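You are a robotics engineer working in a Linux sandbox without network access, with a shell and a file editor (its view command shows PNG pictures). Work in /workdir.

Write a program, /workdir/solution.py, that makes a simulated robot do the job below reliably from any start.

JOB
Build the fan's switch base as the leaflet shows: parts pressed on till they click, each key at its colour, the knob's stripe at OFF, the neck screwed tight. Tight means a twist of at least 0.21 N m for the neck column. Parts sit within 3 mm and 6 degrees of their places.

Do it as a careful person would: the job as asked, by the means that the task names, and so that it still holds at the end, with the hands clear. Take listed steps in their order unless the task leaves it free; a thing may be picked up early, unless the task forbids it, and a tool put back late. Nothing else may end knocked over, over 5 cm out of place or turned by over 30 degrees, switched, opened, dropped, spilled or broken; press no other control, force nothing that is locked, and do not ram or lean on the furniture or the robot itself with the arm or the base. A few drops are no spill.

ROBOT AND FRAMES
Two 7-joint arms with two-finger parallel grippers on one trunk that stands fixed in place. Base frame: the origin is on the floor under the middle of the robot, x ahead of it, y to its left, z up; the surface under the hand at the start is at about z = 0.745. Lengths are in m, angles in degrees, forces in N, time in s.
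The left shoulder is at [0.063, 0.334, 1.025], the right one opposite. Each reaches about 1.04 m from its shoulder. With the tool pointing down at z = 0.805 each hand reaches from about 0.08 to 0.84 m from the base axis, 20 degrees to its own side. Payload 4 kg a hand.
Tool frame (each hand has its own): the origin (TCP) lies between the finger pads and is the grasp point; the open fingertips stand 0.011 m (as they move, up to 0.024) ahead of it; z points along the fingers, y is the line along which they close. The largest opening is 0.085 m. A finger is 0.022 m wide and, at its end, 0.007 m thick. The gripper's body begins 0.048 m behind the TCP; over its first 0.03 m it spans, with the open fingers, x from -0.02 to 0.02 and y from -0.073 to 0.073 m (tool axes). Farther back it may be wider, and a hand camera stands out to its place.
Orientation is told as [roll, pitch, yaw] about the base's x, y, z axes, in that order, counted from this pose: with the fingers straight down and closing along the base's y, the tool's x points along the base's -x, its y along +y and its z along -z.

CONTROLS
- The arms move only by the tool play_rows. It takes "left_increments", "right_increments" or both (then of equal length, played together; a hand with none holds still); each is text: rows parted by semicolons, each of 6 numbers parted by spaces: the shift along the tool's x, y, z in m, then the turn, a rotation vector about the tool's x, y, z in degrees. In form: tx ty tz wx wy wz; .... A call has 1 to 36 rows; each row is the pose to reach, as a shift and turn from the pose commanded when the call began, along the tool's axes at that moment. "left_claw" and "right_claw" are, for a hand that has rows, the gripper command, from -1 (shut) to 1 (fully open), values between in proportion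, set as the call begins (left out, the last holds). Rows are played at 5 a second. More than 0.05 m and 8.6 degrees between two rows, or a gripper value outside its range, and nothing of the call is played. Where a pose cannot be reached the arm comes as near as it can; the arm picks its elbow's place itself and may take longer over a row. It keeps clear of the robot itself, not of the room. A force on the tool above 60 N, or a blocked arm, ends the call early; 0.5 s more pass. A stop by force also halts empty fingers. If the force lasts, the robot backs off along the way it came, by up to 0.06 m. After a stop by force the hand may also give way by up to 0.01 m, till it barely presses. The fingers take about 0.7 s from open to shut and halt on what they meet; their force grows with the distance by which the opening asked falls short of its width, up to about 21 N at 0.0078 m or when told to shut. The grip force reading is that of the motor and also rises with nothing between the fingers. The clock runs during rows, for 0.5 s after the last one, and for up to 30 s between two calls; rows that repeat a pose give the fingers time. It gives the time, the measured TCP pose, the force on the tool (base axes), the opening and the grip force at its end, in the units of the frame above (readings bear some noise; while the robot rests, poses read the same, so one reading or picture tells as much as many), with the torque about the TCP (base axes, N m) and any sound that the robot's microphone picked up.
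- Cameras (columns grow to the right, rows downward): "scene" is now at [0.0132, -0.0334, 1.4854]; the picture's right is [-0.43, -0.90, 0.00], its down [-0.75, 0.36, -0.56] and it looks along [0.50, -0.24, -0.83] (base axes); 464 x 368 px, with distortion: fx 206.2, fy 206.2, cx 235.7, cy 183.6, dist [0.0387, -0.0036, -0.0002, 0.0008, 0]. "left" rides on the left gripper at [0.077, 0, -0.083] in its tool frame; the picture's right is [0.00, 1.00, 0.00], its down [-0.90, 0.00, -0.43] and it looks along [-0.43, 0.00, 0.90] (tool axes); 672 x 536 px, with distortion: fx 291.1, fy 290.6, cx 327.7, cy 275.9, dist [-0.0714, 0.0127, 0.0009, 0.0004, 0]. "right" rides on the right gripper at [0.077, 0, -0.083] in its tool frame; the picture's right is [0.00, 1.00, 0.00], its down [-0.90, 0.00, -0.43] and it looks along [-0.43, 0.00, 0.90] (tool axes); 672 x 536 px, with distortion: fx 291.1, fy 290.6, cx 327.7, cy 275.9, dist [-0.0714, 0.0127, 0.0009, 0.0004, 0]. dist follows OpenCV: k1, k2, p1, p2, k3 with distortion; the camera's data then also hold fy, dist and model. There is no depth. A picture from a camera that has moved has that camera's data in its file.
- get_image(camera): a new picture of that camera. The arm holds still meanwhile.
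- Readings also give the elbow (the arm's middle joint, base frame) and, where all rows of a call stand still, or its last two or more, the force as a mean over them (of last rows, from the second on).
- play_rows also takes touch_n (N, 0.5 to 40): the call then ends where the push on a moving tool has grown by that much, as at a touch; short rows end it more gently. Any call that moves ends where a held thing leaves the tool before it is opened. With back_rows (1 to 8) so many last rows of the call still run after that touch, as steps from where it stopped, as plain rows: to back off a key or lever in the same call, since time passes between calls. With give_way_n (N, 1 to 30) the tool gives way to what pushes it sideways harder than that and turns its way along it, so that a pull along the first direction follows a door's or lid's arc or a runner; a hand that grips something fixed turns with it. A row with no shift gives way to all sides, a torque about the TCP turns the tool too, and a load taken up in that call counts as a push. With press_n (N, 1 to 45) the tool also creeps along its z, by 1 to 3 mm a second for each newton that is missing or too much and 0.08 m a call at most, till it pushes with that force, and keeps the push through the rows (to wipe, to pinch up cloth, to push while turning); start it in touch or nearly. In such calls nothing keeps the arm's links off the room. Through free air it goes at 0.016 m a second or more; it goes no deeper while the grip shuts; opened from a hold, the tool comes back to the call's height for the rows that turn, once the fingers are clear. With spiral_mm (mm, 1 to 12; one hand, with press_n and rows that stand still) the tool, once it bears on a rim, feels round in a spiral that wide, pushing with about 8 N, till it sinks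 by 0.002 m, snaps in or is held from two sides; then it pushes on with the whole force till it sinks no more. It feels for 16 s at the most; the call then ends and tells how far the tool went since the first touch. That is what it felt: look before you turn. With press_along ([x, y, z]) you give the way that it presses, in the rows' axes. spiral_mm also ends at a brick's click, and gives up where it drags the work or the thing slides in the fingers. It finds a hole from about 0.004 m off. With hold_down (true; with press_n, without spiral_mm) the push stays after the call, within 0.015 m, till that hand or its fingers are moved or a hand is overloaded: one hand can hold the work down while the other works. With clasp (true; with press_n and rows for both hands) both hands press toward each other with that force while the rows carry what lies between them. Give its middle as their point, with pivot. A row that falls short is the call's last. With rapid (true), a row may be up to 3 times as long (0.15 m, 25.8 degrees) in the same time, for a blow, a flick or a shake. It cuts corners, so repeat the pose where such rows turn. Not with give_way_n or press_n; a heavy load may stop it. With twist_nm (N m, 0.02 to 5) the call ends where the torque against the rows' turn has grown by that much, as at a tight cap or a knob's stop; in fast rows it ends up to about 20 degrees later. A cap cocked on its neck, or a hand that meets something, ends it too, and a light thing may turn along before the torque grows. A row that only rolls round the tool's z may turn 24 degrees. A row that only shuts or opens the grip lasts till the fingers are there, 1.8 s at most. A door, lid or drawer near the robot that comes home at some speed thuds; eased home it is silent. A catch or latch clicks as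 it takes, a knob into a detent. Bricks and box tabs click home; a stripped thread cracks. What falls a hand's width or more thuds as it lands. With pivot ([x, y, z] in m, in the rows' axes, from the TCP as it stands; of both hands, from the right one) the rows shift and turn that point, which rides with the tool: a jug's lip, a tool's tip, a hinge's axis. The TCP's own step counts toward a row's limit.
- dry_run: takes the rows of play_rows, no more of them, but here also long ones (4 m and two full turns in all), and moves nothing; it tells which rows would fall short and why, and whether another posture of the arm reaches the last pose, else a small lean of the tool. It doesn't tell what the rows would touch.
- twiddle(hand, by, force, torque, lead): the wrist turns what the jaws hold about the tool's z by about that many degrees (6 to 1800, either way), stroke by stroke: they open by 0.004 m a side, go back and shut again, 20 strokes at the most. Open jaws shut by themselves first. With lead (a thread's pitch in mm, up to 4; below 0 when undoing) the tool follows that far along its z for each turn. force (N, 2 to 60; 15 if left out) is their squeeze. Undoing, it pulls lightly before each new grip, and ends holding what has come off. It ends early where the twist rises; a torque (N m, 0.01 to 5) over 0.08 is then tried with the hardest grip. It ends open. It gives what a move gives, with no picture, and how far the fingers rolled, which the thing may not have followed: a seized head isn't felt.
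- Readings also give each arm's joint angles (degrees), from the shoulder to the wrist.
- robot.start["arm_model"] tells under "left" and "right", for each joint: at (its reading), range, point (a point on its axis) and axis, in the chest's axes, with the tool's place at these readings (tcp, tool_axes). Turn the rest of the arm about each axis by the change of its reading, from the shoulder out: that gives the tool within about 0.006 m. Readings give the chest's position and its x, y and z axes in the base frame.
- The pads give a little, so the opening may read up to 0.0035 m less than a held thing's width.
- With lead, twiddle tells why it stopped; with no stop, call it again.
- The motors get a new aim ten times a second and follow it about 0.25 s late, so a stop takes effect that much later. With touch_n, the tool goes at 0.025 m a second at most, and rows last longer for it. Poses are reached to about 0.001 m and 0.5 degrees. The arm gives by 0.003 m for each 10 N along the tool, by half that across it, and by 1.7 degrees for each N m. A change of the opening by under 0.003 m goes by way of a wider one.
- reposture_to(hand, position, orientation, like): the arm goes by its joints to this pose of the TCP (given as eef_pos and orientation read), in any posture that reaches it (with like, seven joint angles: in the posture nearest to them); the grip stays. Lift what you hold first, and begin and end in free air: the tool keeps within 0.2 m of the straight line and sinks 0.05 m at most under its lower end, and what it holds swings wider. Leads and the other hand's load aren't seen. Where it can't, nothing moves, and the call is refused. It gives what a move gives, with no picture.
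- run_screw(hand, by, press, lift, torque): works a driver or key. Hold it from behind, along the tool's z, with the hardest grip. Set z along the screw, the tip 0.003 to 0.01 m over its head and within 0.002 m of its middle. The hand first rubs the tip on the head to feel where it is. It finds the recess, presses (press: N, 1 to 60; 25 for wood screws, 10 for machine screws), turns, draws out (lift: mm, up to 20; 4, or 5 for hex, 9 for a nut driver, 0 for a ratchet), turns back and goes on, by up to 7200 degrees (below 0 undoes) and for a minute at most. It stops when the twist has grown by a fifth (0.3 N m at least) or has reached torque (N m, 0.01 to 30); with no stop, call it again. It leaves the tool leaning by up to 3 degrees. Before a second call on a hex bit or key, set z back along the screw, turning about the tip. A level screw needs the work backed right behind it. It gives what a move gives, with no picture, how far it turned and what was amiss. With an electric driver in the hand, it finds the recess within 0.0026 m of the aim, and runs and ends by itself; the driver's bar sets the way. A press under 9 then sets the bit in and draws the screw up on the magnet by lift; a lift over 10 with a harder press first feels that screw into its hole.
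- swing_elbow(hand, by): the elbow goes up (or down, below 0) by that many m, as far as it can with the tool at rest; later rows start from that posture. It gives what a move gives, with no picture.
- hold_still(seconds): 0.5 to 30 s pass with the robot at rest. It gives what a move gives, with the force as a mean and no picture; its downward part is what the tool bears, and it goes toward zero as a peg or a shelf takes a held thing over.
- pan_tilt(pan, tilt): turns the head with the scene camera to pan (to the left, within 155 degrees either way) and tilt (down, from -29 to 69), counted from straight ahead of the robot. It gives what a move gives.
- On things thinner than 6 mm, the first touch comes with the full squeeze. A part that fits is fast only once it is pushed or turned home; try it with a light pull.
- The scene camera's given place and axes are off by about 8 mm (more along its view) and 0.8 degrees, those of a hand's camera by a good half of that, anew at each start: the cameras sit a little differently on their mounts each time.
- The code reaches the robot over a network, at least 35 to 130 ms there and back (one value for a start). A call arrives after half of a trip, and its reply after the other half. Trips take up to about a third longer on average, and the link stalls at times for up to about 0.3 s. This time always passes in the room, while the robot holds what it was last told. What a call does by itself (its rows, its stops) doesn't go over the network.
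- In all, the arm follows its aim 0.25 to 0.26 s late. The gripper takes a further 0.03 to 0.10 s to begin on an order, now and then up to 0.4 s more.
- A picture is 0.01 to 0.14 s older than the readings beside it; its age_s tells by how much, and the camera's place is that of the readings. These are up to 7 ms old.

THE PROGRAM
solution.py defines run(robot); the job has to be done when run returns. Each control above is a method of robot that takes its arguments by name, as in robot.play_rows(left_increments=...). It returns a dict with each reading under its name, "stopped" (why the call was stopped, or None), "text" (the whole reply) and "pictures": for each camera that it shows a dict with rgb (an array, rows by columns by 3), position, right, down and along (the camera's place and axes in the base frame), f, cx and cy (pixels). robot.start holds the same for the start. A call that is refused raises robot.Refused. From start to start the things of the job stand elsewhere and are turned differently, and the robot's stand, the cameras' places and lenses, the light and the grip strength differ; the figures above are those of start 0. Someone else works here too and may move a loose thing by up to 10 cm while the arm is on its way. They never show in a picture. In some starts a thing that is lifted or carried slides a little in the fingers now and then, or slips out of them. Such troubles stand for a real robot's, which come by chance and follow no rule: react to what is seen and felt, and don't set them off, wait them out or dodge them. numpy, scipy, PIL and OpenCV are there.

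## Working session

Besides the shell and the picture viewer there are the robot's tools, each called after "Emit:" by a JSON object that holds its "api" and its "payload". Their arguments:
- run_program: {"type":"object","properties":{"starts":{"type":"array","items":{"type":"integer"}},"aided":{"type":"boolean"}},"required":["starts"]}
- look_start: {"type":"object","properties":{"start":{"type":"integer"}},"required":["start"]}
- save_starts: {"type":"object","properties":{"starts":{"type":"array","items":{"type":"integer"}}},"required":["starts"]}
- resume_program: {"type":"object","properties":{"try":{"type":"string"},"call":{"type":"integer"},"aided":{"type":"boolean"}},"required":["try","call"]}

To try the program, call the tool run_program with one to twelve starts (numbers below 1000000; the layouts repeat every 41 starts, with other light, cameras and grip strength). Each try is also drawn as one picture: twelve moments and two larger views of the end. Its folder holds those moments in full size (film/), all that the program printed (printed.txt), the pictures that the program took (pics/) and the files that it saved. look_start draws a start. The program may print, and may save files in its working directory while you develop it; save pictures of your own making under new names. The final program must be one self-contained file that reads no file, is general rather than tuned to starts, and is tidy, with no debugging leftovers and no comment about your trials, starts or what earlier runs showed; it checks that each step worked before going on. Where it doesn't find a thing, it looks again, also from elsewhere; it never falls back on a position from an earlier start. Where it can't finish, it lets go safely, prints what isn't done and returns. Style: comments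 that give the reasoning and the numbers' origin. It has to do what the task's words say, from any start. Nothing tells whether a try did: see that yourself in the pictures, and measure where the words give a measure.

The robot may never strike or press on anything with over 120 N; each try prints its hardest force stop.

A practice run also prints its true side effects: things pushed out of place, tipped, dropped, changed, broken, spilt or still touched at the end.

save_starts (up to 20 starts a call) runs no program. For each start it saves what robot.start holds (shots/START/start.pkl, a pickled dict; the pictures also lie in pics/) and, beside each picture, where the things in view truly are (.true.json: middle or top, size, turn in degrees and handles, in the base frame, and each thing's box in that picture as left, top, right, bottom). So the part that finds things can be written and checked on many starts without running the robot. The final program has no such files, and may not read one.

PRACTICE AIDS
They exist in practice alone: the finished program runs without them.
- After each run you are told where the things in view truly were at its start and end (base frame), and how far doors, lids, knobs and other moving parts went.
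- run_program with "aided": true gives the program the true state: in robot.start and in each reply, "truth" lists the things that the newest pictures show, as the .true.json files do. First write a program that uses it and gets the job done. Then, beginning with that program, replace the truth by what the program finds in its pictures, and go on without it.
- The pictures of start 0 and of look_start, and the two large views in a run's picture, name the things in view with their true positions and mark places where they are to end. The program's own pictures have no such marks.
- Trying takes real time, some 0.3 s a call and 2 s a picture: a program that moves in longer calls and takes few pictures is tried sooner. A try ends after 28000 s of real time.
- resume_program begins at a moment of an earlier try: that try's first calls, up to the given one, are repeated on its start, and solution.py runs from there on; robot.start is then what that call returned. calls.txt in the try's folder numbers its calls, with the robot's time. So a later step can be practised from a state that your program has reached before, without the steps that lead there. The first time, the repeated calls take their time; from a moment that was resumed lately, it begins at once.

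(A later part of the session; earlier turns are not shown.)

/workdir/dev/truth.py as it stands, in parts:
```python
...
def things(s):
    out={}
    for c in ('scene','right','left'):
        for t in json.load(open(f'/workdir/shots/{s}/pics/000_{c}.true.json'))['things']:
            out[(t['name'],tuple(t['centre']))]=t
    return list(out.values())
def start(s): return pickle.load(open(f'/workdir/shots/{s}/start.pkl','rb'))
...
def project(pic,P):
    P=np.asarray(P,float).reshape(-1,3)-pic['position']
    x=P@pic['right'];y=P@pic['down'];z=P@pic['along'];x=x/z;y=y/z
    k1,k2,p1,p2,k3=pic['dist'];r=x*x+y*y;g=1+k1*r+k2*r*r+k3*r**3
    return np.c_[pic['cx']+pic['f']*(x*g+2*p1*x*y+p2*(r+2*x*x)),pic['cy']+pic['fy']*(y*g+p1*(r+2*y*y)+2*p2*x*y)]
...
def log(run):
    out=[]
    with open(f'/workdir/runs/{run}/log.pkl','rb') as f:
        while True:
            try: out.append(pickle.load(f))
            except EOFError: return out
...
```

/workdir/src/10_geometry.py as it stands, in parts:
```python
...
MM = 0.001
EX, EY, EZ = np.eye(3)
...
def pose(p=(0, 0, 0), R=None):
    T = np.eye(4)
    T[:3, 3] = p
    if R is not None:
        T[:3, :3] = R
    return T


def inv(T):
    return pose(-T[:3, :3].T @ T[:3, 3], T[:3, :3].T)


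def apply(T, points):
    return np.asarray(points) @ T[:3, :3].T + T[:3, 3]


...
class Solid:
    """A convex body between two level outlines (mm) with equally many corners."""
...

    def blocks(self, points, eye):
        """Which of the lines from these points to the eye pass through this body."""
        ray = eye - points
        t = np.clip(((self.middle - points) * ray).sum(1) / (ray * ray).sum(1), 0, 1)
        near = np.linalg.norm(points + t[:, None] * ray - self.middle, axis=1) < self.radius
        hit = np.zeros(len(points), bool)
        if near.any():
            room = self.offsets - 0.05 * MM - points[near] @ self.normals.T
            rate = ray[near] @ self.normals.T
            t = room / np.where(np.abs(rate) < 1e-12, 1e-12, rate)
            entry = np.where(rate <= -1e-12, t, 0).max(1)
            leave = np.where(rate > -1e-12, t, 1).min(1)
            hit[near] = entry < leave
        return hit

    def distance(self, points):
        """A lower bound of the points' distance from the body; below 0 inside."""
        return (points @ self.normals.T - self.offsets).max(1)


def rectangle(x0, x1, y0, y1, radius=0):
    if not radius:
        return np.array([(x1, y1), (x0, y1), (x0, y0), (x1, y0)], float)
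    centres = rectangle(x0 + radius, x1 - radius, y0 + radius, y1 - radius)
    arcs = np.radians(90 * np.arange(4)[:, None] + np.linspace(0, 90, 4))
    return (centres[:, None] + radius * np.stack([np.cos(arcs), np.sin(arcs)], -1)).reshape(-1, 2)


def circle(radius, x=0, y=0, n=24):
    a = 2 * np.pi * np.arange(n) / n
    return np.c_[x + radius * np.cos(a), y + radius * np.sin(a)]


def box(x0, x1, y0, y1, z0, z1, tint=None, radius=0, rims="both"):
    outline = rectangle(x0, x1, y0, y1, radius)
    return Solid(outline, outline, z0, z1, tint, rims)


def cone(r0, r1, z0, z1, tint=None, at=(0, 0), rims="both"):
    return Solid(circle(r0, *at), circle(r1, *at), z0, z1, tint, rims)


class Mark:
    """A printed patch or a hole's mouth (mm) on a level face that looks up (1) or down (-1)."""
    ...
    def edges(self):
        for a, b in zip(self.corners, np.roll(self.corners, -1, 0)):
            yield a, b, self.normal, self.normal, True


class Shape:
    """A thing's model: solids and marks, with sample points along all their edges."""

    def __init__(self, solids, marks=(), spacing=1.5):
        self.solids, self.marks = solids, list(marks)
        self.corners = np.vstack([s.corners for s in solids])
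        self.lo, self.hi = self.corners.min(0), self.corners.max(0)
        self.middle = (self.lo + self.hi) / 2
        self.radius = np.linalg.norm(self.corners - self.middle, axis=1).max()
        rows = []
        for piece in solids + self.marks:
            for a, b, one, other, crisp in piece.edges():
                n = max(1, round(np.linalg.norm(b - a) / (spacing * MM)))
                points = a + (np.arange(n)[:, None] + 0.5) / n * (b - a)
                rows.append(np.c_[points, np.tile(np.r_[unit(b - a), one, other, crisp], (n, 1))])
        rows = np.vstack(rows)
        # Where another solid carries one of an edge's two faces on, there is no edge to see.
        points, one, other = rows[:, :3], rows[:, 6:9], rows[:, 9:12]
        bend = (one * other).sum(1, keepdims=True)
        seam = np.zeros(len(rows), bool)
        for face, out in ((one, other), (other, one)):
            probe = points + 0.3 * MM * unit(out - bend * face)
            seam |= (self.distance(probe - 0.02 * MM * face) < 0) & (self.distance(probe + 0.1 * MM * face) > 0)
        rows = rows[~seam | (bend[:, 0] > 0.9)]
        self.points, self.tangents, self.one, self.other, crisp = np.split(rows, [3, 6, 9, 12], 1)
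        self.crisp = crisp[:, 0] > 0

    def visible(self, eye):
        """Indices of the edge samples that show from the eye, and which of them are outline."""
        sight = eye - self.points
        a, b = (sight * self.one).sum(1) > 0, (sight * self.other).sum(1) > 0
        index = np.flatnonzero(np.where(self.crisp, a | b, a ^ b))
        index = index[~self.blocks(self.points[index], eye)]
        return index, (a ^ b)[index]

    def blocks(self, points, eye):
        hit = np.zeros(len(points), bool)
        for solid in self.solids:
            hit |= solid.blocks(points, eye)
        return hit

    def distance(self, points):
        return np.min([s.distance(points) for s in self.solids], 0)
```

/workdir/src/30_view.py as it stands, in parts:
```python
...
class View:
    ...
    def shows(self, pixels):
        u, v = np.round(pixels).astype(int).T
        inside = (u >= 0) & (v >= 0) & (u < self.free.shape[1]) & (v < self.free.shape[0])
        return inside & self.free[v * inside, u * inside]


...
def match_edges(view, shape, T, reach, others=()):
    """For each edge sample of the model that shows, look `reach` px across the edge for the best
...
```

View /workdir/dev/v1.png

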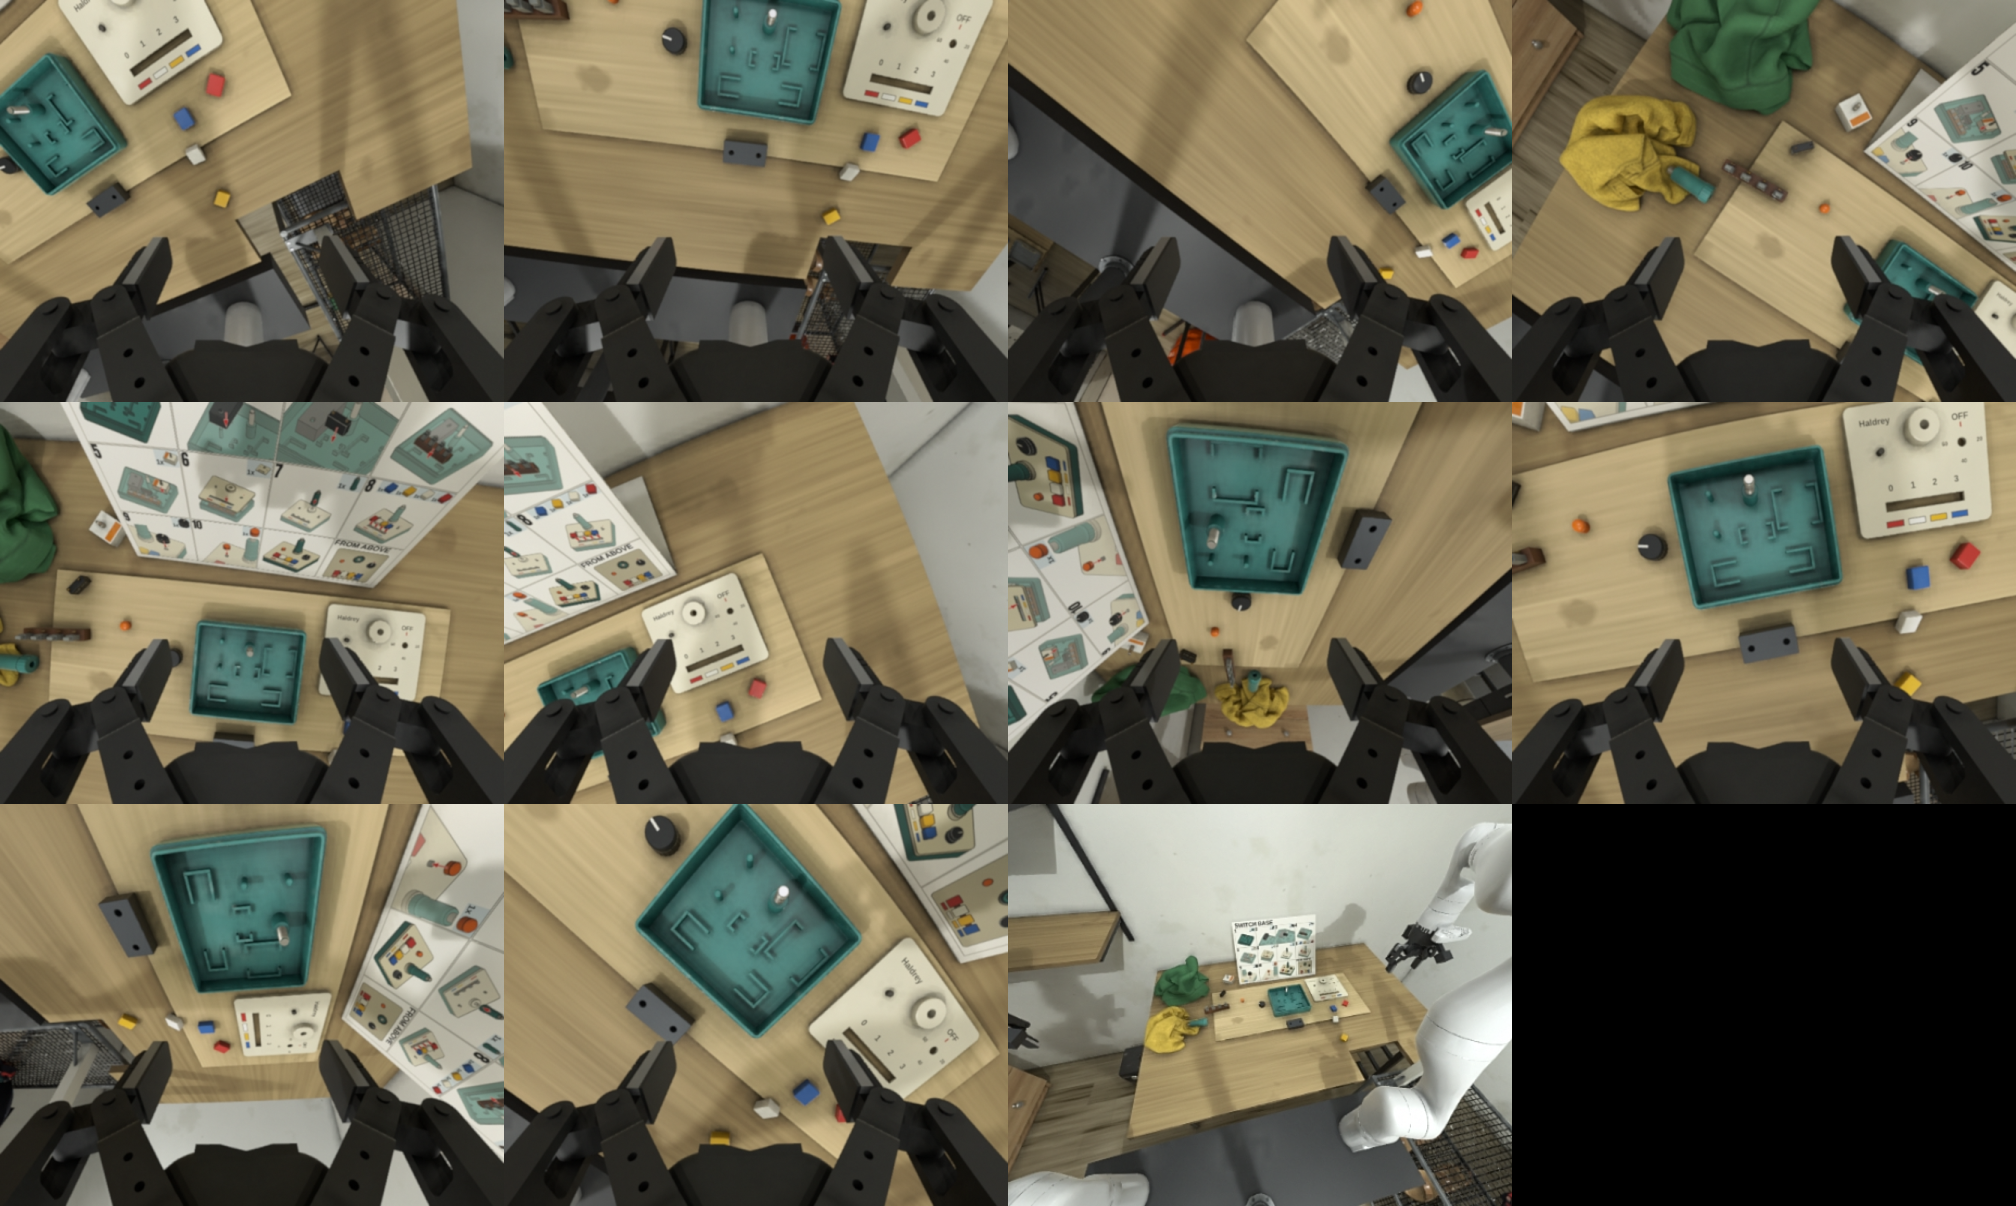

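View /workdir/dev/v2.png

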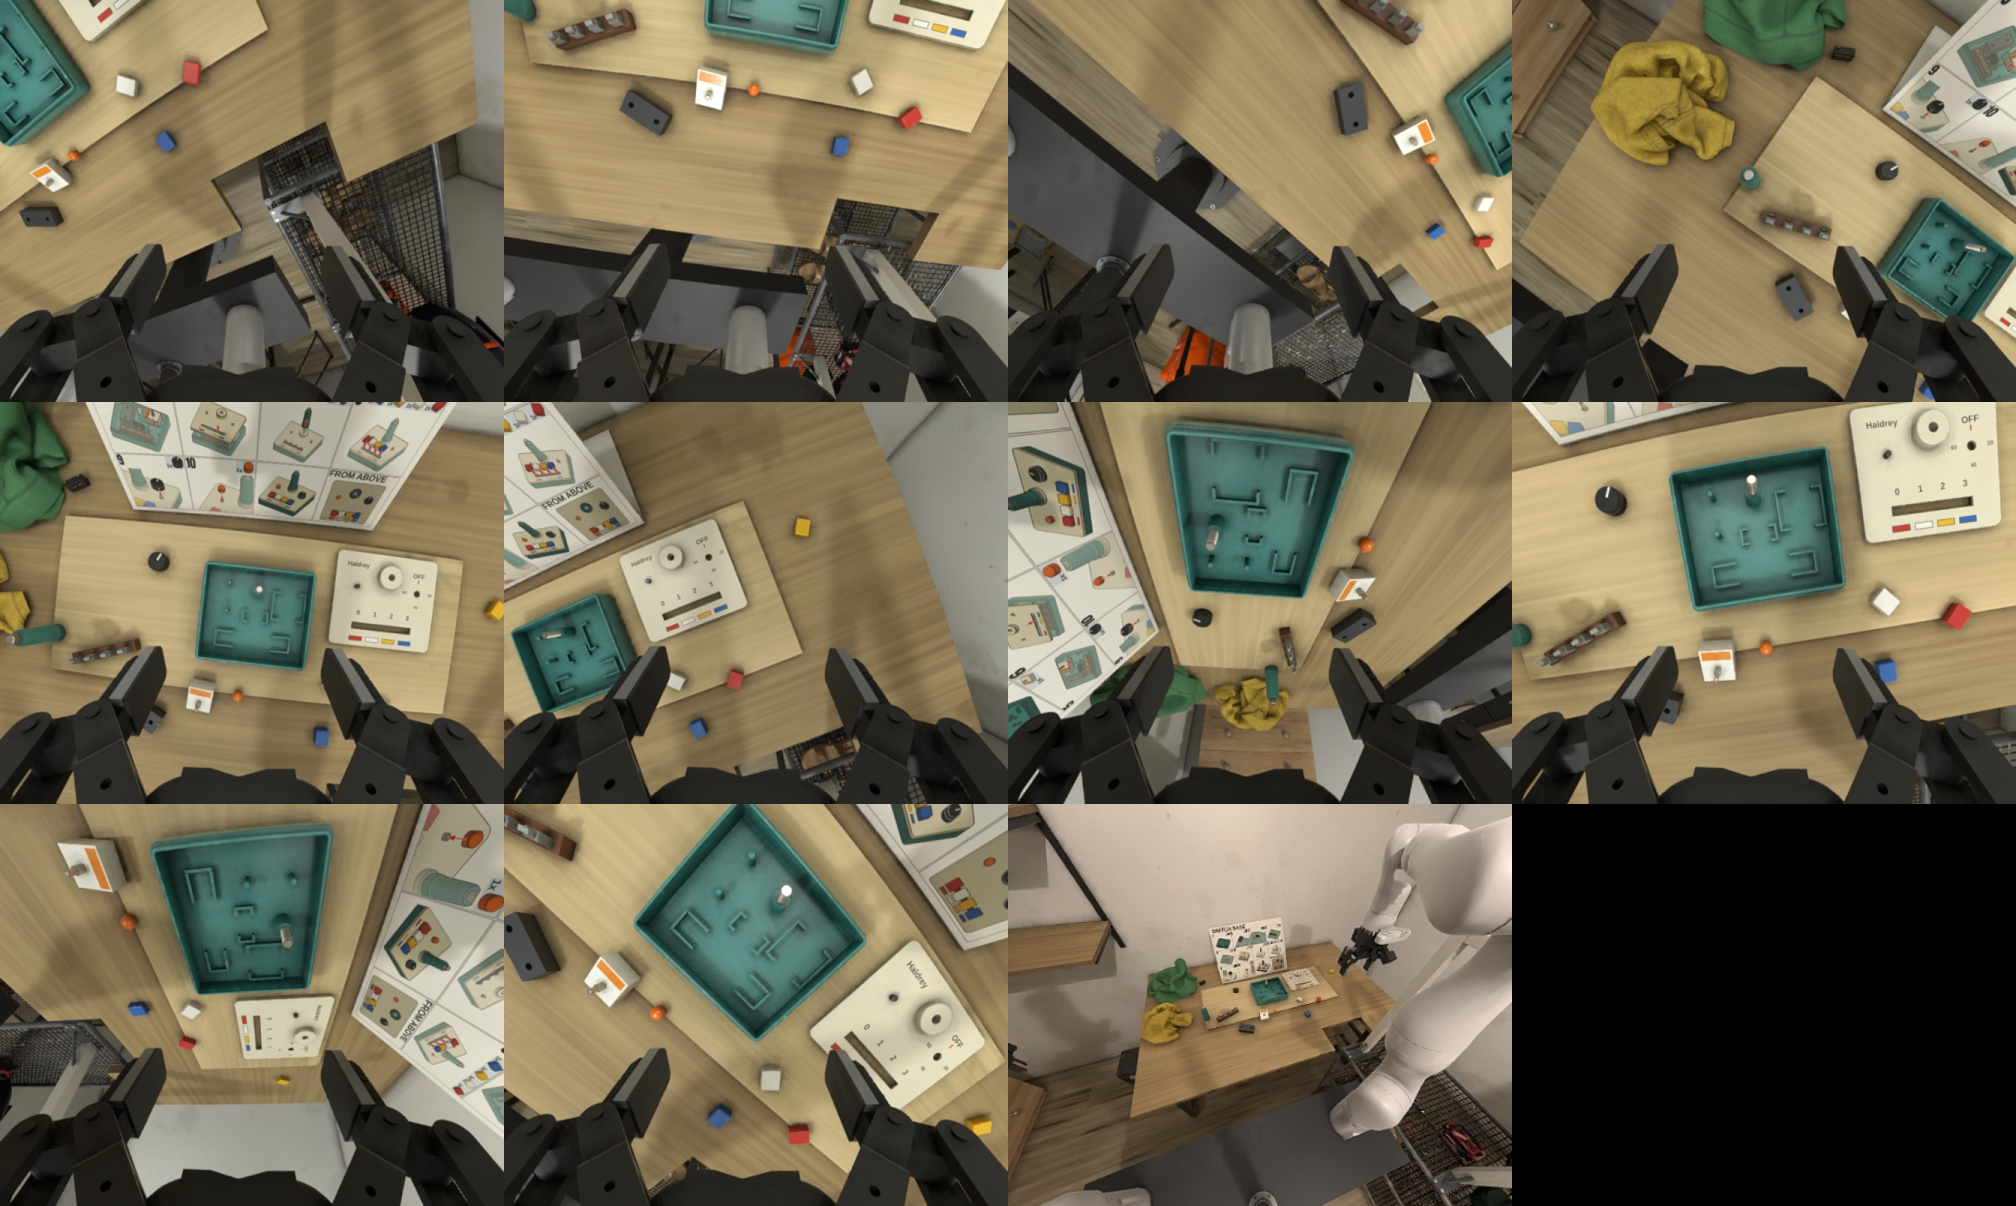

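```bash
cd /workdir/dev; cat > reach.py <<'E'
from truth import *
np.set_printoptions(precision=3,suppress=True,linewidth=200)
def need(c,sh):
    r=np.linalg.norm(np.array(c[:2])-sh)
    for l in range(0,91,5):
        L=np.radians(l)
        if np.hypot(r-0.333*np.sin(L),c[2]-0.003+0.333*np.cos(L)-1.025)<0.725: return l
    return 99
for s in range(41):
    T=things(s);st=start(s);cp=np.array(st['chest position'])
    out=[]
    for t in T:
        if any(k in t['name'] for k in ('shirt','shorts','leaflet','board','table')): continue
        a,b=need(t['centre'],cp[:2]+[0.06,-0.335]),need(t['centre'],cp[:2]+[0.06,0.335])
        if a>0: out.append(f"{t['name'].split()[-1][:5]}{np.array(t['centre'][:2])} R{a} L{b}"+(f" t{t['tilt']:.0f}" if t.get('tilt') else ''))
    print(s,len(T),'; '.join(out))
print([ (t['name'],t) for t in things(7) if 'leaflet' in t['name'] or 'board' in t['name']])
E
python reach.py
```

```text
0 15 lens[ 0.789 -0.026] R15 L20
1 15 timer[ 0.815 -0.015] R20 L20 t14
2 15 weigh[ 0.83  -0.061] R20 L30; timer[0.736 0.033] R10 L5
3 14 weigh[ 0.751 -0.12 ] R5 L20; capac[0.702 0.134] R15 L0; colum[ 0.726 -0.043] R5 L10
4 14 weigh[0.681 0.035] R5 L0; capac[0.741 0.028] R10 L5; timer[ 0.831 -0.039] R20 L25
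5 13 capac[ 0.747 -0.05 ] R5 L15; timer[0.829 0.045] R25 L20; key[ 0.73  -0.627] R5 L99
6 14 weigh[0.832 0.038] R25 L20; capac[0.768 0.114] R25 L5
7 14 capac[0.728 0.026] R10 L5; timer[ 0.832 -0.014] R20 L25
8 14 panel[ 0.761 -0.545] R5 L99; timer[0.742 0.026] R10 L5; lens[ 0.934 -0.084] R35 L50
9 13 weigh[ 0.735 -0.071] R5 L15; capac[0.758 0.09 ] R20 L5 t22; timer[ 0.984 -0.013] R55 L55
10 12 panel[ 0.736 -0.623] R5 L99; block[ 0.762 -0.162] R5 L25; timer[ 0.774 -0.021] R15 L15
11 15 capac[ 0.78  -0.009] R15 L15
12 13 capac[0.913 0.064] R45 L35; knob[ 0.784 -0.109] R10 L25
13 15 weigh[0.782 0.005] R15 L15; capac[ 0.771 -0.207] R5 L35; timer[0.647 0.093] R5 L0 t18
14 12 block[0.882 0.029] R35 L30 t7; colum[ 0.736 -0.049] R5 L15
15 15 capac[ 0.714 -0.027] R5 L5; colum[ 0.812 -0.09 ] R15 L25 t93
16 14 weigh[0.862 0.034] R30 L25; capac[ 0.776 -0.01 ] R15 L15 t90
17 15 weigh[ 0.756 -0.088] R5 L20; timer[ 0.811 -0.002] R20 L20 t21
18 13 panel[ 0.764 -0.554] R5 L99; capac[0.834 0.011] R25 L25; timer[0.721 0.046] R10 L5
19 15 block[ 0.747 -0.057] R5 L15; colum[0.657 0.074] R5 L0; lens[ 0.787 -0.259] R5 L45
20 15 weigh[ 0.79  -0.062] R10 L20; panel[ 0.753 -0.62 ] R5 L99
21 13 capac[ 0.831 -0.237] R10 L50; timer[0.76  0.027] R15 L10
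22 15 capac[0.932 0.019] R45 L40
23 15 panel[ 0.761 -0.595] R5 L99; capac[ 0.897 -0.138] R25 L50; timer[ 0.808 -0.136] R10 L30
24 15 timer[0.735 0.052] R10 L5; colum[0.657 0.133] R10 L0
25 13 block[0.884 0.024] R35 L30; colum[0.672 0.143] R10 L0 t93
26 16 capac[ 0.786 -0.026] R15 L20
27 15 weigh[ 0.864 -0.005] R30 L30 t17; capac[0.675 0.076] R5 L0; knob[ 0.758 -0.062] R5 L15
28 12 weigh[ 0.813 -0.018] R20 L20; block[ 0.728 -0.034] R5 L10; timer[0.688 0.069] R5 L0
29 15 weigh[ 0.767 -0.019] R10 L15 t12
30 14 panel[ 0.789 -0.591] R10 L99 t4; capac[0.746 0.106] R20 L5 t90; timer[0.961 0.002] R50 L50; lens[0.75  0.035] R15 L10
31 15 capac[ 0.79  -0.341] R5 L60; colum[ 0.841 -0.055] R20 L30
32 14 capac[ 0.748 -0.08 ] R5 L15; timer[ 0.82 -0.01] R20 L20; knob[ 0.813 -0.144] R10 L35
33 15 
34 15 colum[0.666 0.065] R5 L0; lens[0.733 0.031] R10 L5
35 15 capac[0.704 0.032] R5 L0; block[ 0.744 -0.024] R10 L10
36 14 block[ 0.904 -0.024] R35 L40; timer[0.766 0.028] R15 L10
37 15 capac[0.752 0.048] R15 L5; colum[0.681 0.042] R5 L0
38 15 colum[0.75  0.012] R10 L10
39 15 capac[0.651 0.143] R10 L0
40 12 weigh[ 0.793 -0.135] R10 L30; capac[ 0.842 -0.005] R25 L25
[('switch parts board', {'name': 'switch parts board', 'centre': [0.613, -0.28, 0.749], 'size': [0.72, 0.28, 0.009], 'yaw': -90.0, 'tilt': 0, 'foot_top_z': [0.745, 0.754], 'box': [-18, 206, 422, 350]})]
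```

```bash
cd /workdir/dev; ls ../runs/006_start0/pics | head -30; python - <<'E'
from truth import *
for s in (7,12,20):
    for n,k,r,t in log(f'017_start{s}'):
        if n=='get_image':
            L=[t for t in r['truth'] if 'leaflet' in t['name'] or 'shirt' in t['name'] or 'shorts' in t['name']]
            if len(L)>2: print(L);break
E
cat m1.py | head -30
```

```text
000_left.json
000_left.png
000_right.json
000_right.png
000_scene.json
000_scene.png
004_right.json
004_right.png
006_right.json
006_right.png
008_right.json
008_right.png
011_right.json
011_right.png
013_right.json
013_right.png
015_right.json
015_right.png
018_right.json
018_right.png
020_right.json
020_right.png
022_right.json
022_right.png
025_right.json
025_right.png
027_right.json
027_right.png
029_right.json
029_right.png
from mfit import *
def weight(a=18,b=35,h=22,y1=21,y2=-21,r=3.5): return Shape([box(-a,a,-b,b,0,h)],[Mark(circle(r,0,y1,12),h),Mark(circle(r,0,y2,12),h)])
def timer(a=24,b=20,h=22,l0=-22,l1=-10,lb=18): return Shape([box(-a,a,-b,b,0,h)],[Mark(rectangle(l0,l1,-lb,lb),h)])
def knob(r=15.5,h=17): return Shape([cone(16,r,0,h)],[Mark(rectangle(-1.3,1.3,2,14),h)])
def panel(a=88.5,b=78.5,h=9): return Shape([box(-a,a,-b,b,0,h,radius=8)],spacing=3)
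def key(a=11.5,b=14,h=14): return Shape([box(-a,a,-b,b,0,h,radius=1.5,rims=None)])
hand=H();V=views('007_start31',hand);Tr={t['name']:t for t in log('007_start31')[0][2]['truth']}
def item(make,t,free=(),z=None,**k):
    import inspect
    par={n:float(p.default) for n,p in inspect.signature(make).parameters.items()}
    T=tpose(t,make());T[2,3]=t['foot_top_z'][0]
    return dict(make=make,par=par,free=list(free),T=T,**k)
if __name__=='__main__':
    I=[item(weight,Tr['iron ballast weight']),item(knob,Tr['timer knob']),item(key,dict(centre=[0.435,-0.493,0.752],yaw=-61,foot_top_z=[0.745]))]
    joint(I,V,hand,[14,14,10,10,6,6,4,4,3])
    I[0]['free']=['a','b','h','y1','y2','r'];I[1]['free']=['r','h'];I[2]['free']=['a','b','h']
    joint(I,V,hand,[4,3,3,2,2,2,2,2])
    pickle.dump(hand.mount_error,open('mount31.pkl','wb'))
    cv2.imwrite('v1.png',np.vstack([np.hstack([draw(v,it['make'](**it['par']),it['T'],300) for v in best(V,it['make'](),it['T'],5)]) for it in I]))
```

```bash
cd /workdir/dev; python - <<'E'
from truth import *
import glob
for s in (7,12,20):
    for n,k,r,t in log(f'017_start{s}'):
        if n=='get_image' and k['camera']=='scene':
            print([t['name'] for t in r['truth']])
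            print([t for t in r['truth'] if any(w in t['name'].lower() for w in ('leaf','shirt','short','instr'))])
fs=sorted(glob.glob('/workdir/runs/006_start0/pics/0*_right.png'))[1:]
ims=[cv2.resize(cv2.rotate(cv2.imread(f)[:380],cv2.ROTATE_180),None,fx=0.75,fy=0.75,interpolation=cv2.INTER_AREA) for f in fs]
cv2.imwrite('v1.png',np.vstack([np.hstack(ims[i:i+4]) for i in range(0,12,4)]))
E
```

```text
['iron ballast weight', 'top panel', 'capacitor', 'key switch block', 'clockwork timer', 'neck column', 'speed key', 'speed key', 'speed key', 'speed key', 'timer knob', 'lamp lens', 'yellow t-shirt']
[{'name': 'yellow t-shirt', 'centre': [0.561, 0.258, 0.777], 'corners': [[0.462, 0.286, 0.765], [0.572, 0.139, 0.746], [0.683, 0.237, 0.755], [0.517, 0.347, 0.788]], 'top_z': 0.837, 'own_corners': [[0.54, 0.315, 0.746], [0.587, 0.265, 0.746], [0.552, 0.156, 0.748], [0.525, 0.23, 0.746]], 'lies_open': 0.17, 'neck': [0.528, 0.244, 0.804]}]
['iron ballast weight', 'top panel', 'capacitor', 'key switch block', 'clockwork timer', 'neck column', 'speed key', 'speed key', 'speed key', 'timer knob', 'lamp lens']
[]
['iron ballast weight', 'top panel', 'capacitor', 'key switch block', 'clockwork timer', 'neck column', 'speed key', 'speed key', 'speed key', 'speed key', 'timer knob', 'lamp lens', 'desk fan foot', 'switch parts board']
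[]
```

View /workdir/dev/v1.png

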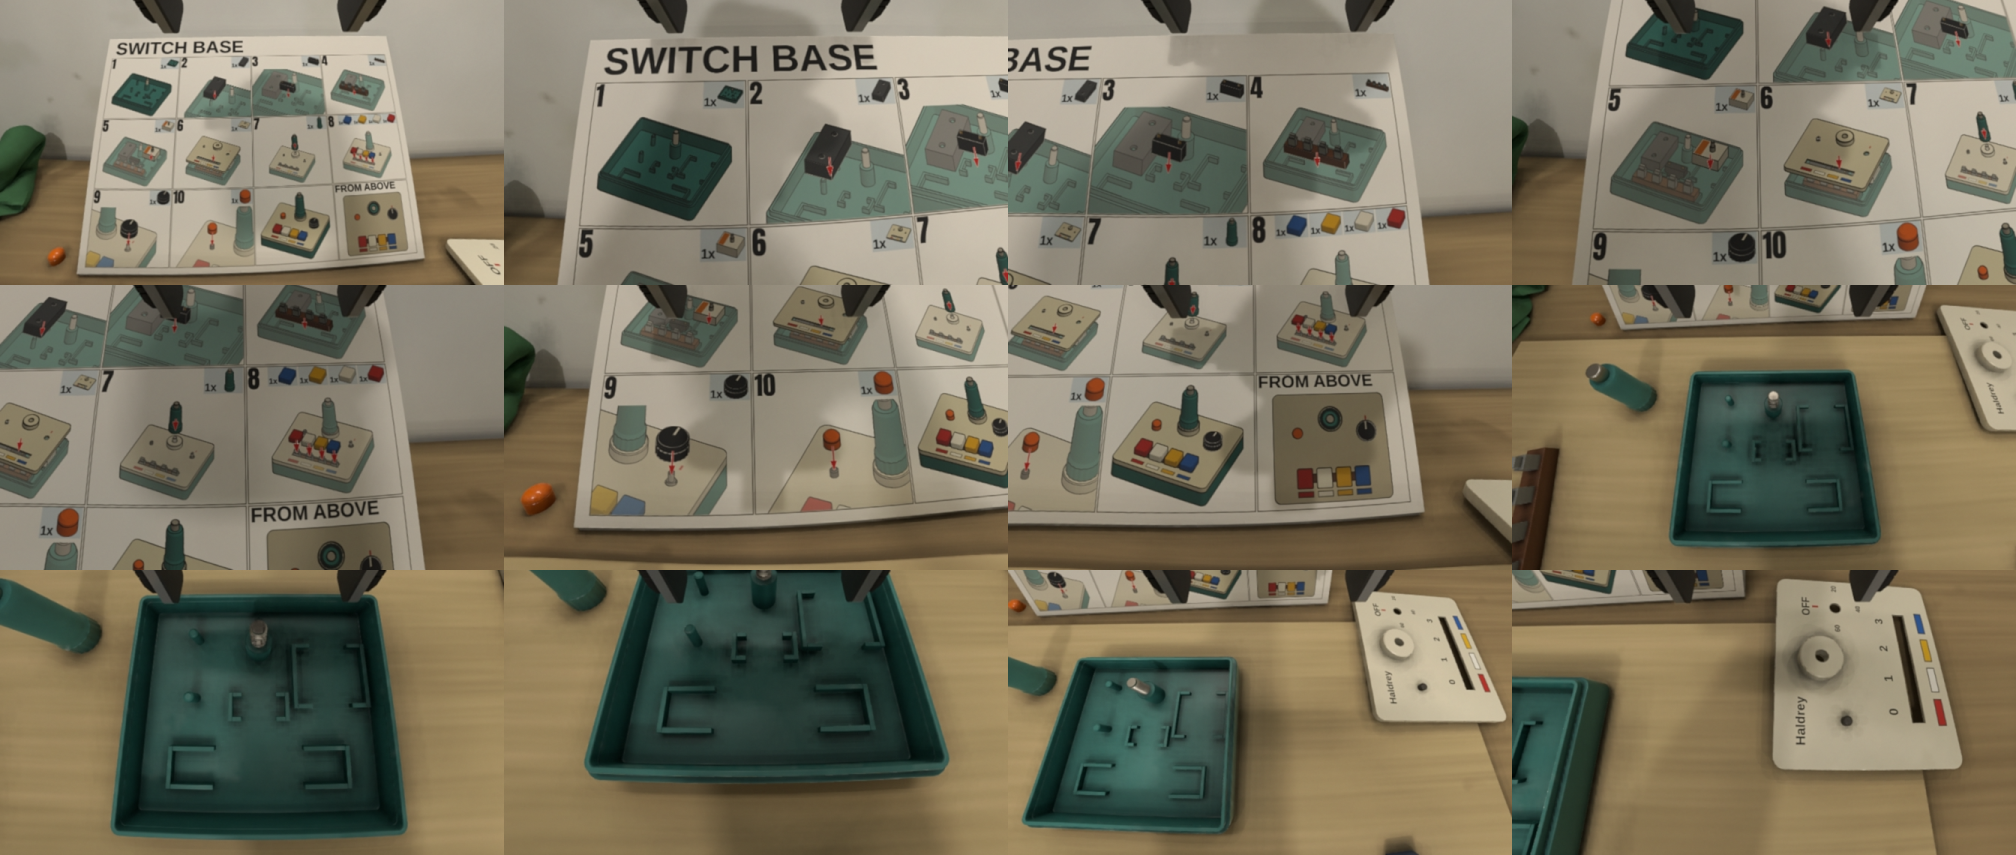

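```bash
cd /workdir
python - <<'E'
import re
s=open('/workdir/src/10_geometry.py').read()
s=s.replace('''    def blocks(self, points, eye):
        """Which of the lines''','''    def faces(self):
        n = len(self.low)
        for i in range(n):
            yield np.array([self.low[i], self.low[(i + 1) % n], self.high[(i + 1) % n], self.high[i]]), self.sides[i]
        yield self.low, -EZ
        yield self.high, EZ

    def blocks(self, points, eye):
        """Which of the lines''')
s=s.replace('''            yield a, b, self.normal, self.normal, True

''','''            yield a, b, self.normal, self.normal, True

    def faces(self):
        yield self.corners, self.normal

    def covers(self, points):
        side = np.cross(np.roll(self.corners, -1, 0) - self.corners, points[:, None] - self.corners)[..., 2]
        return (side > 0).all(1) & (np.abs(points[:, 2] - self.corners[0, 2]) < 0.1 * MM)


def spread(piece, spacing):
    """Points spread evenly over a solid's or mark's faces, one to a square of this side (m), and
    their normals. The golden-ratio sequences keep them from bunching."""
    fans = [(c[0], c[i], c[i + 1], normal) for c, normal in piece.faces() for i in range(1, len(c) - 1)]
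    a, b, c, normals = np.array(fans).transpose(1, 0, 2)
    areas = np.cumsum(np.linalg.norm(np.cross(b - a, c - a), axis=1)) / 2
    k = np.arange(max(1, round(areas[-1] / spacing ** 2))) + 0.5
    i = np.searchsorted(areas, k / len(k) * areas[-1])
    u, v = np.sqrt(k * 0.7549 % 1)[:, None], (k * 0.5698 % 1)[:, None]
    return a[i] + u * ((1 - v) * (b - a)[i] + v * (c - a)[i]), normals[i]

''')
s=s.replace('''        self.crisp = crisp[:, 0] > 0
''','''        self.crisp = crisp[:, 0] > 0

    @functools.cached_property
    def cloud(self):
        """Points on the surface, dense enough that no fingertip fits between them."""
        spacing = max(3.5 * MM, self.radius / 30)
        return np.vstack([self.points[::2]] + [spread(solid, spacing)[0] for solid in self.solids])

    @functools.cached_property
    def paint(self):
        """Some 200 points of the surface with their normals and tints. Marks get more than their
        share, as they tell which way round the thing stands."""
        rows = []
        for piece in self.solids + self.marks:
            points, normals = spread(piece, self.radius / (5 if isinstance(piece, Solid) else 12))
            keep = self.distance(points + 0.1 * MM * normals) > 0
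            for mark in self.marks:
                keep &= (mark is piece) | ~mark.covers(points)
            if piece.tint:
                rows.append(np.c_[points, normals, np.full(len(points), list(TINTS).index(piece.tint))][keep])
        rows = np.vstack(rows)
        return rows[:, :3], rows[:, 3:6], rows[:, 6].astype(int)
''')
open('/workdir/src/10_geometry.py','w').write(s)
E
cat > src/20_models.py <<'E'


# ----------------------------------------------------------------------------------------------
# The things of the job. Sizes (mm) are measured on the parts. Each part's frame has its origin in
# the middle of its underside and, once it is fitted, the foot's axes: x to the right, y to the back.
# ----------------------------------------------------------------------------------------------
TABLE = 0.745
BOARD_THICKNESS = 0.009
OPEN = 0.085

TINTS = dict.fromkeys("wood teal cream white dark brown grey orange red yellow blue green".split())


def nest(x, y, half_x, half_y, return_length):
    """Two U-shaped ribs on the foot's floor that take a part's ends."""
    ribs = []
    for s in (-1, 1):
        ribs.append(box(*sorted((x + s * half_x, x + s * (half_x + 2.5))), y - half_y - 2.5, y + half_y + 2.5, 10, 16, "teal"))
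        for t in (-1, 1):
            ribs.append(box(*sorted((x + s * half_x, x + s * (half_x - return_length))),
                            *sorted((y + t * half_y, y + t * (half_y + 2.5))), 10, 16, "teal"))
    return ribs


def foot_shape():
    solids = [box(-82.2, 82.2, -72.2, 72.2, 0, 10, "teal")]
    for s in (-1, 1):       # a wall with a lip on top of it, on each of the four sides
        solids += [box(*sorted((s * 82.2, s * 85)), -69, 69, 0, 35.8, "teal"), box(*sorted((s * 85, s * 88.5)), -71, 71, 0, 29.5, "teal"),
                   box(-79, 79, *sorted((s * 72.2, s * 75)), 0, 35.8, "teal"), box(-81, 81, *sorted((s * 75, s * 78.5)), 0, 29.5, "teal")]
    solids += nest(0, -2, 18.8, 7.3, 6.5) + nest(0, -42, 59, 11, 29) + nest(52, 20, 24.6, 20.7, 10)
    solids += [cone(3.3, 3.3, 10, 29, "teal", (-46, y)) for y in (4, 48)]
    return Shape(solids + [cone(9, 9, 10, 36, "teal", (0, 40)), cone(4.2, 4.2, 36, 62, "grey", (0, 40))], spacing=3)


KEY_PLACES = (-43.5, -14.5, 14.5, 43.5)
COLOUR_MARK_Y = -66.5
FOOT = foot_shape()
BOARD = Shape([box(-360, 360, -140, 140, 0, 9, "wood")], spacing=8)
WEIGHT = Shape([box(-17.9, 17.9, -34.9, 34.9, 0, 21.7, "dark")], [Mark(circle(4.4, 0, y, 12), 21.7) for y in (-22, 22)])
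CAPACITOR = Shape([box(-18, 18, -6.5, 6.5, 0, 18.7, "dark")] + [box(x - 2, x + 2, -0.5, 0.5, 18.7, 24) for x in (-13, 13)])
BLOCK = Shape([box(-58, 58, -10, 10, 0, 18, "brown")] + [box(x - 7, x + 7, -7.5, 1.5, 18, 34, "grey") for x in KEY_PLACES]
              + [box(x - 4.8, x + 4.8, -5.3, -0.7, 34, 41, "grey") for x in KEY_PLACES])
TIMER = Shape([box(-24, 24, -20, 20, 0, 21, "white"), cone(4.4, 4.4, 21, 30, "grey", (4, 0)), cone(3, 3, 30, 40.5, "grey", (4, 0))],
              [Mark(rectangle(-22, -9.5, -17.6, 17.6), 21, "orange")])
PANEL = Shape([box(-88.4, 88.4, -78.3, 78.3, 0, 8.8, "cream", radius=8), cone(19, 19, 8.8, 21, "cream", (0, 40)),
               cone(3.8, 3.8, 8.8, 15, "dark", (-52, 20))],
              [Mark(rectangle(-52.7, 52.7, -51, -39), 8.8, "dark"), Mark(circle(5.8, 56, 20, 16), 8.8), Mark(circle(5.9, 0, 40, 16), 21)]
              + [Mark(rectangle(x - 11.6, x + 11.6, COLOUR_MARK_Y - 4.1, COLOUR_MARK_Y + 4.1), 8.8) for x in KEY_PLACES], spacing=3)
NECK = Shape([cone(16, 16, 0, 12, "teal", rims=None), cone(15, 13.1, 12, 68, "teal", rims=None),
              cone(13.1, 9, 68, 72, "teal", rims=None), cone(6.7, 6.7, 72, 84, "grey")])
KNOB = Shape([cone(16, 16, 0, 8, "dark", rims=None), cone(15.7, 15.2, 8, 16.5, "dark", rims=None)],
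             [Mark(rectangle(-1.35, 1.35, 1.8, 14.3), 16.5, "white")])
LENS = Shape([cone(8, 8, 0, 11, "orange", rims=None), cone(8, 6.5, 11, 13.6, "orange", rims=None),
              cone(6.5, 3, 13.6, 15, "orange", rims=None)])
KEYS = {colour: Shape([box(-11.3, 11.3, -13.8, 13.8, 0, 12.5, colour, radius=1.5, rims=None),
                       Solid(rectangle(-11.3, 11.3, -13.8, 13.8, 1.5), rectangle(-10.2, 10.2, -12.7, 12.7, 0.5), 12.5, 14, colour, None)])
        for colour in ("red", "white", "yellow", "blue")}
E
cd dev; cat > lib.py <<'E'
import sys,glob,time
from truth import *
for f in sorted(glob.glob('/workdir/src/*.py')): exec(compile(open(f).read(),f,'exec'))
np.set_printoptions(precision=2,suppress=True,linewidth=180)
class H:
    def __init__(s): s.mount_error=np.eye(4)
def oldmask(v):
    m=np.ones(v.free.shape,np.uint8)
    cv2.fillPoly(m,[np.array([[0,420],[150,385],[195,330],[270,330],[275,400],[235,520],[490,520],[440,400],[445,330],[520,330],[570,385],[720,420],[720,584],[0,584]])],0)
    v.free&=m>0
def alltruth(run):
    out={}
    for n,k,r,t in log(run):
        for t in r.get('truth',[]): out.setdefault((t['name'],tuple(np.round(t['centre'],2))),t)
    return list(out.values())
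def draw(v,sh,T,size=500,rad=None,gamma=0.7,others=(),reach=2,show=True):
    c=apply(T,sh.middle);u=v.project(c);z=apply(inv(v.pose),c)[2];r=(rad or sh.radius*1.2)*v.f/z;k=size/(2*r)
    M=np.array([[-k,0,size/2+k*u[0]],[0,-k,size/2+k*u[1]]])
    a=cv2.warpAffine(v.rgb[...,::-1].copy(),M,(size,size),flags=cv2.INTER_CUBIC);a=(255*(a/255.)**gamma).astype(np.uint8)
    if show:
        idx,P,g,r,w=match_edges(v,sh,T,reach,others)
        for p,rr,ww in zip(v.project(P)@M[:,:2].T+M[:,2],r,w):
            cv2.circle(a,tuple(int(round(x*8)) for x in p),8,(0,255,0) if abs(rr)<0.6 and ww>0.3 else (0,0,255),-1,cv2.LINE_AA,3)
    return a
def best(V,sh,T,n):
    c=apply(T,sh.middle);L=[v for v in V if v.shows(v.project(apply(T,sh.corners))).mean()>0.8]
    return sorted(L,key=lambda v:np.linalg.norm(v.pose[:3,3]-c))[:n]
RUNS=[f'017_start{s}' for s in (7,9,11,12,13,16,20,22,25,26,30,31)]
E
python - <<'E'
import time;t=time.time()
from lib import *
print(time.time()-t)
for n in 'FOOT BOARD WEIGHT CAPACITOR BLOCK TIMER PANEL NECK KNOB LENS'.split():
    s=globals()[n];print(n,len(s.points),len(s.cloud),len(s.paint[0]),np.bincount(s.paint[2]))
for t in alltruth('017_start7'): print(t)
E
```

```text
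1.6279253959655762
FOOT 3164 11445 200 [  0 199   0   0   0   0   1]
BOARD 504 2792 71 [71]
WEIGHT 388 976 143 [  0   0   0   0 143]
CAPACITOR 244 358 135 [  0   0   0   0 135]
BLOCK 1048 1718 82 [ 0  0  0  0  0 58 24]
TIMER 762 1047 183 [  0   0   0 126   0   0  11  46]
PANEL 962 4888 126 [  0   0 111   0  15]
NECK 1776 1779 101 [ 0 93  0  0  0  0  8]
KNOB 572 669 258 [  0   0   0  15 243]
LENS 432 353 217 [  0   0   0   0   0   0   0 217]
{'name': 'iron ballast weight', 'centre': [0.476, -0.27, 0.765], 'size': [0.036, 0.07, 0.022], 'yaw': 1.0, 'tilt': 0, 'foot_top_z': [0.754, 0.776]}
{'name': 'top panel', 'centre': [0.661, -0.495, 0.764], 'size': [0.177, 0.157, 0.021], 'yaw': -90.0, 'tilt': 0, 'foot_top_z': [0.754, 0.775]}
{'name': 'capacitor', 'centre': [0.728, 0.026, 0.766], 'size': [0.036, 0.013, 0.024], 'yaw': 138.0, 'tilt': 0, 'foot_top_z': [0.754, 0.778]}
{'name': 'key switch block', 'centre': [0.638, 0.061, 0.774], 'size': [0.116, 0.02, 0.041], 'yaw': -85.0, 'tilt': 0, 'foot_top_z': [0.754, 0.795]}
{'name': 'clockwork timer', 'centre': [0.832, -0.014, 0.765], 'size': [0.048, 0.04, 0.041], 'yaw': 62.0, 'tilt': 0, 'foot_top_z': [0.745, 0.786]}
{'name': 'neck column', 'centre': [0.576, 0.151, 0.763], 'size': [0.032, 0.032, 0.084], 'yaw': -179.0, 'tilt': 88, 'foot_top_z': [0.74, 0.785]}
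{'name': 'speed key', 'centre': [0.54, -0.543, 0.761], 'size': [0.023, 0.028, 0.014], 'yaw': -135.0, 'tilt': 0, 'foot_top_z': [0.754, 0.768]}
{'name': 'speed key', 'centre': [0.466, -0.458, 0.758], 'size': [0.023, 0.028, 0.014], 'yaw': 85.0, 'tilt': 29, 'foot_top_z': [0.745, 0.772]}
{'name': 'speed key', 'centre': [0.373, -0.455, 0.752], 'size': [0.023, 0.028, 0.014], 'yaw': -139.0, 'tilt': 0, 'foot_top_z': [0.745, 0.759]}
{'name': 'speed key', 'centre': [0.523, -0.475, 0.761], 'size': [0.023, 0.028, 0.014], 'yaw': -90.0, 'tilt': 0, 'foot_top_z': [0.754, 0.768]}
{'name': 'timer knob', 'centre': [0.62, -0.151, 0.762], 'size': [0.032, 0.032, 0.017], 'yaw': -13.0, 'tilt': 0, 'foot_top_z': [0.754, 0.771]}
{'name': 'lamp lens', 'centre': [0.666, -0.063, 0.761], 'size': [0.016, 0.016, 0.015], 'yaw': 60.0, 'tilt': 0, 'foot_top_z': [0.754, 0.769]}
{'name': 'desk fan foot', 'centre': [0.613, -0.28, 0.785], 'size': [0.177, 0.157, 0.062], 'yaw': -90.0, 'tilt': 0, 'foot_top_z': [0.754, 0.816]}
{'name': 'switch parts board', 'centre': [0.613, -0.28, 0.749], 'size': [0.72, 0.28, 0.009], 'yaw': -90.0, 'tilt': 0, 'foot_top_z': [0.745, 0.754]}
{'name': 'yellow t-shirt', 'centre': [0.561, 0.258, 0.777], 'corners': [[0.462, 0.286, 0.765], [0.572, 0.139, 0.746], [0.683, 0.237, 0.755], [0.517, 0.347, 0.788]], 'top_z': 0.837, 'own_corners': [[0.54, 0.315, 0.746], [0.587, 0.265, 0.746], [0.552, 0.156, 0.748], [0.525, 0.23, 0.746]], 'lies_open': 0.17, 'neck': [0.528, 0.244, 0.804]}
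{'name': 'switch base leaflet', 'centre': [0.879, -0.281, 0.878], 'size': [0.42, 0.193, 0.265], 'yaw': -92.0, 'tilt': 0, 'foot_top_z': [0.745, 1.01]}
{'name': 'green shorts', 'centre': [0.851, 0.214, 0.776], 'corners': [[0.711, 0.287, 0.751], [0.753, 0.105, 0.747], [0.966, 0.143, 0.812], [0.918, 0.331, 0.766]], 'top_z': 0.855, 'own_corners': [[0.888, 0.183, 0.746], [0.925, 0.28, 0.747], [0.734, 0.28, 0.747], [0.809, 0.161, 0.747]], 'lies_open': 0.22, 'neck': [0.75, 0.128, 0.746]}
```

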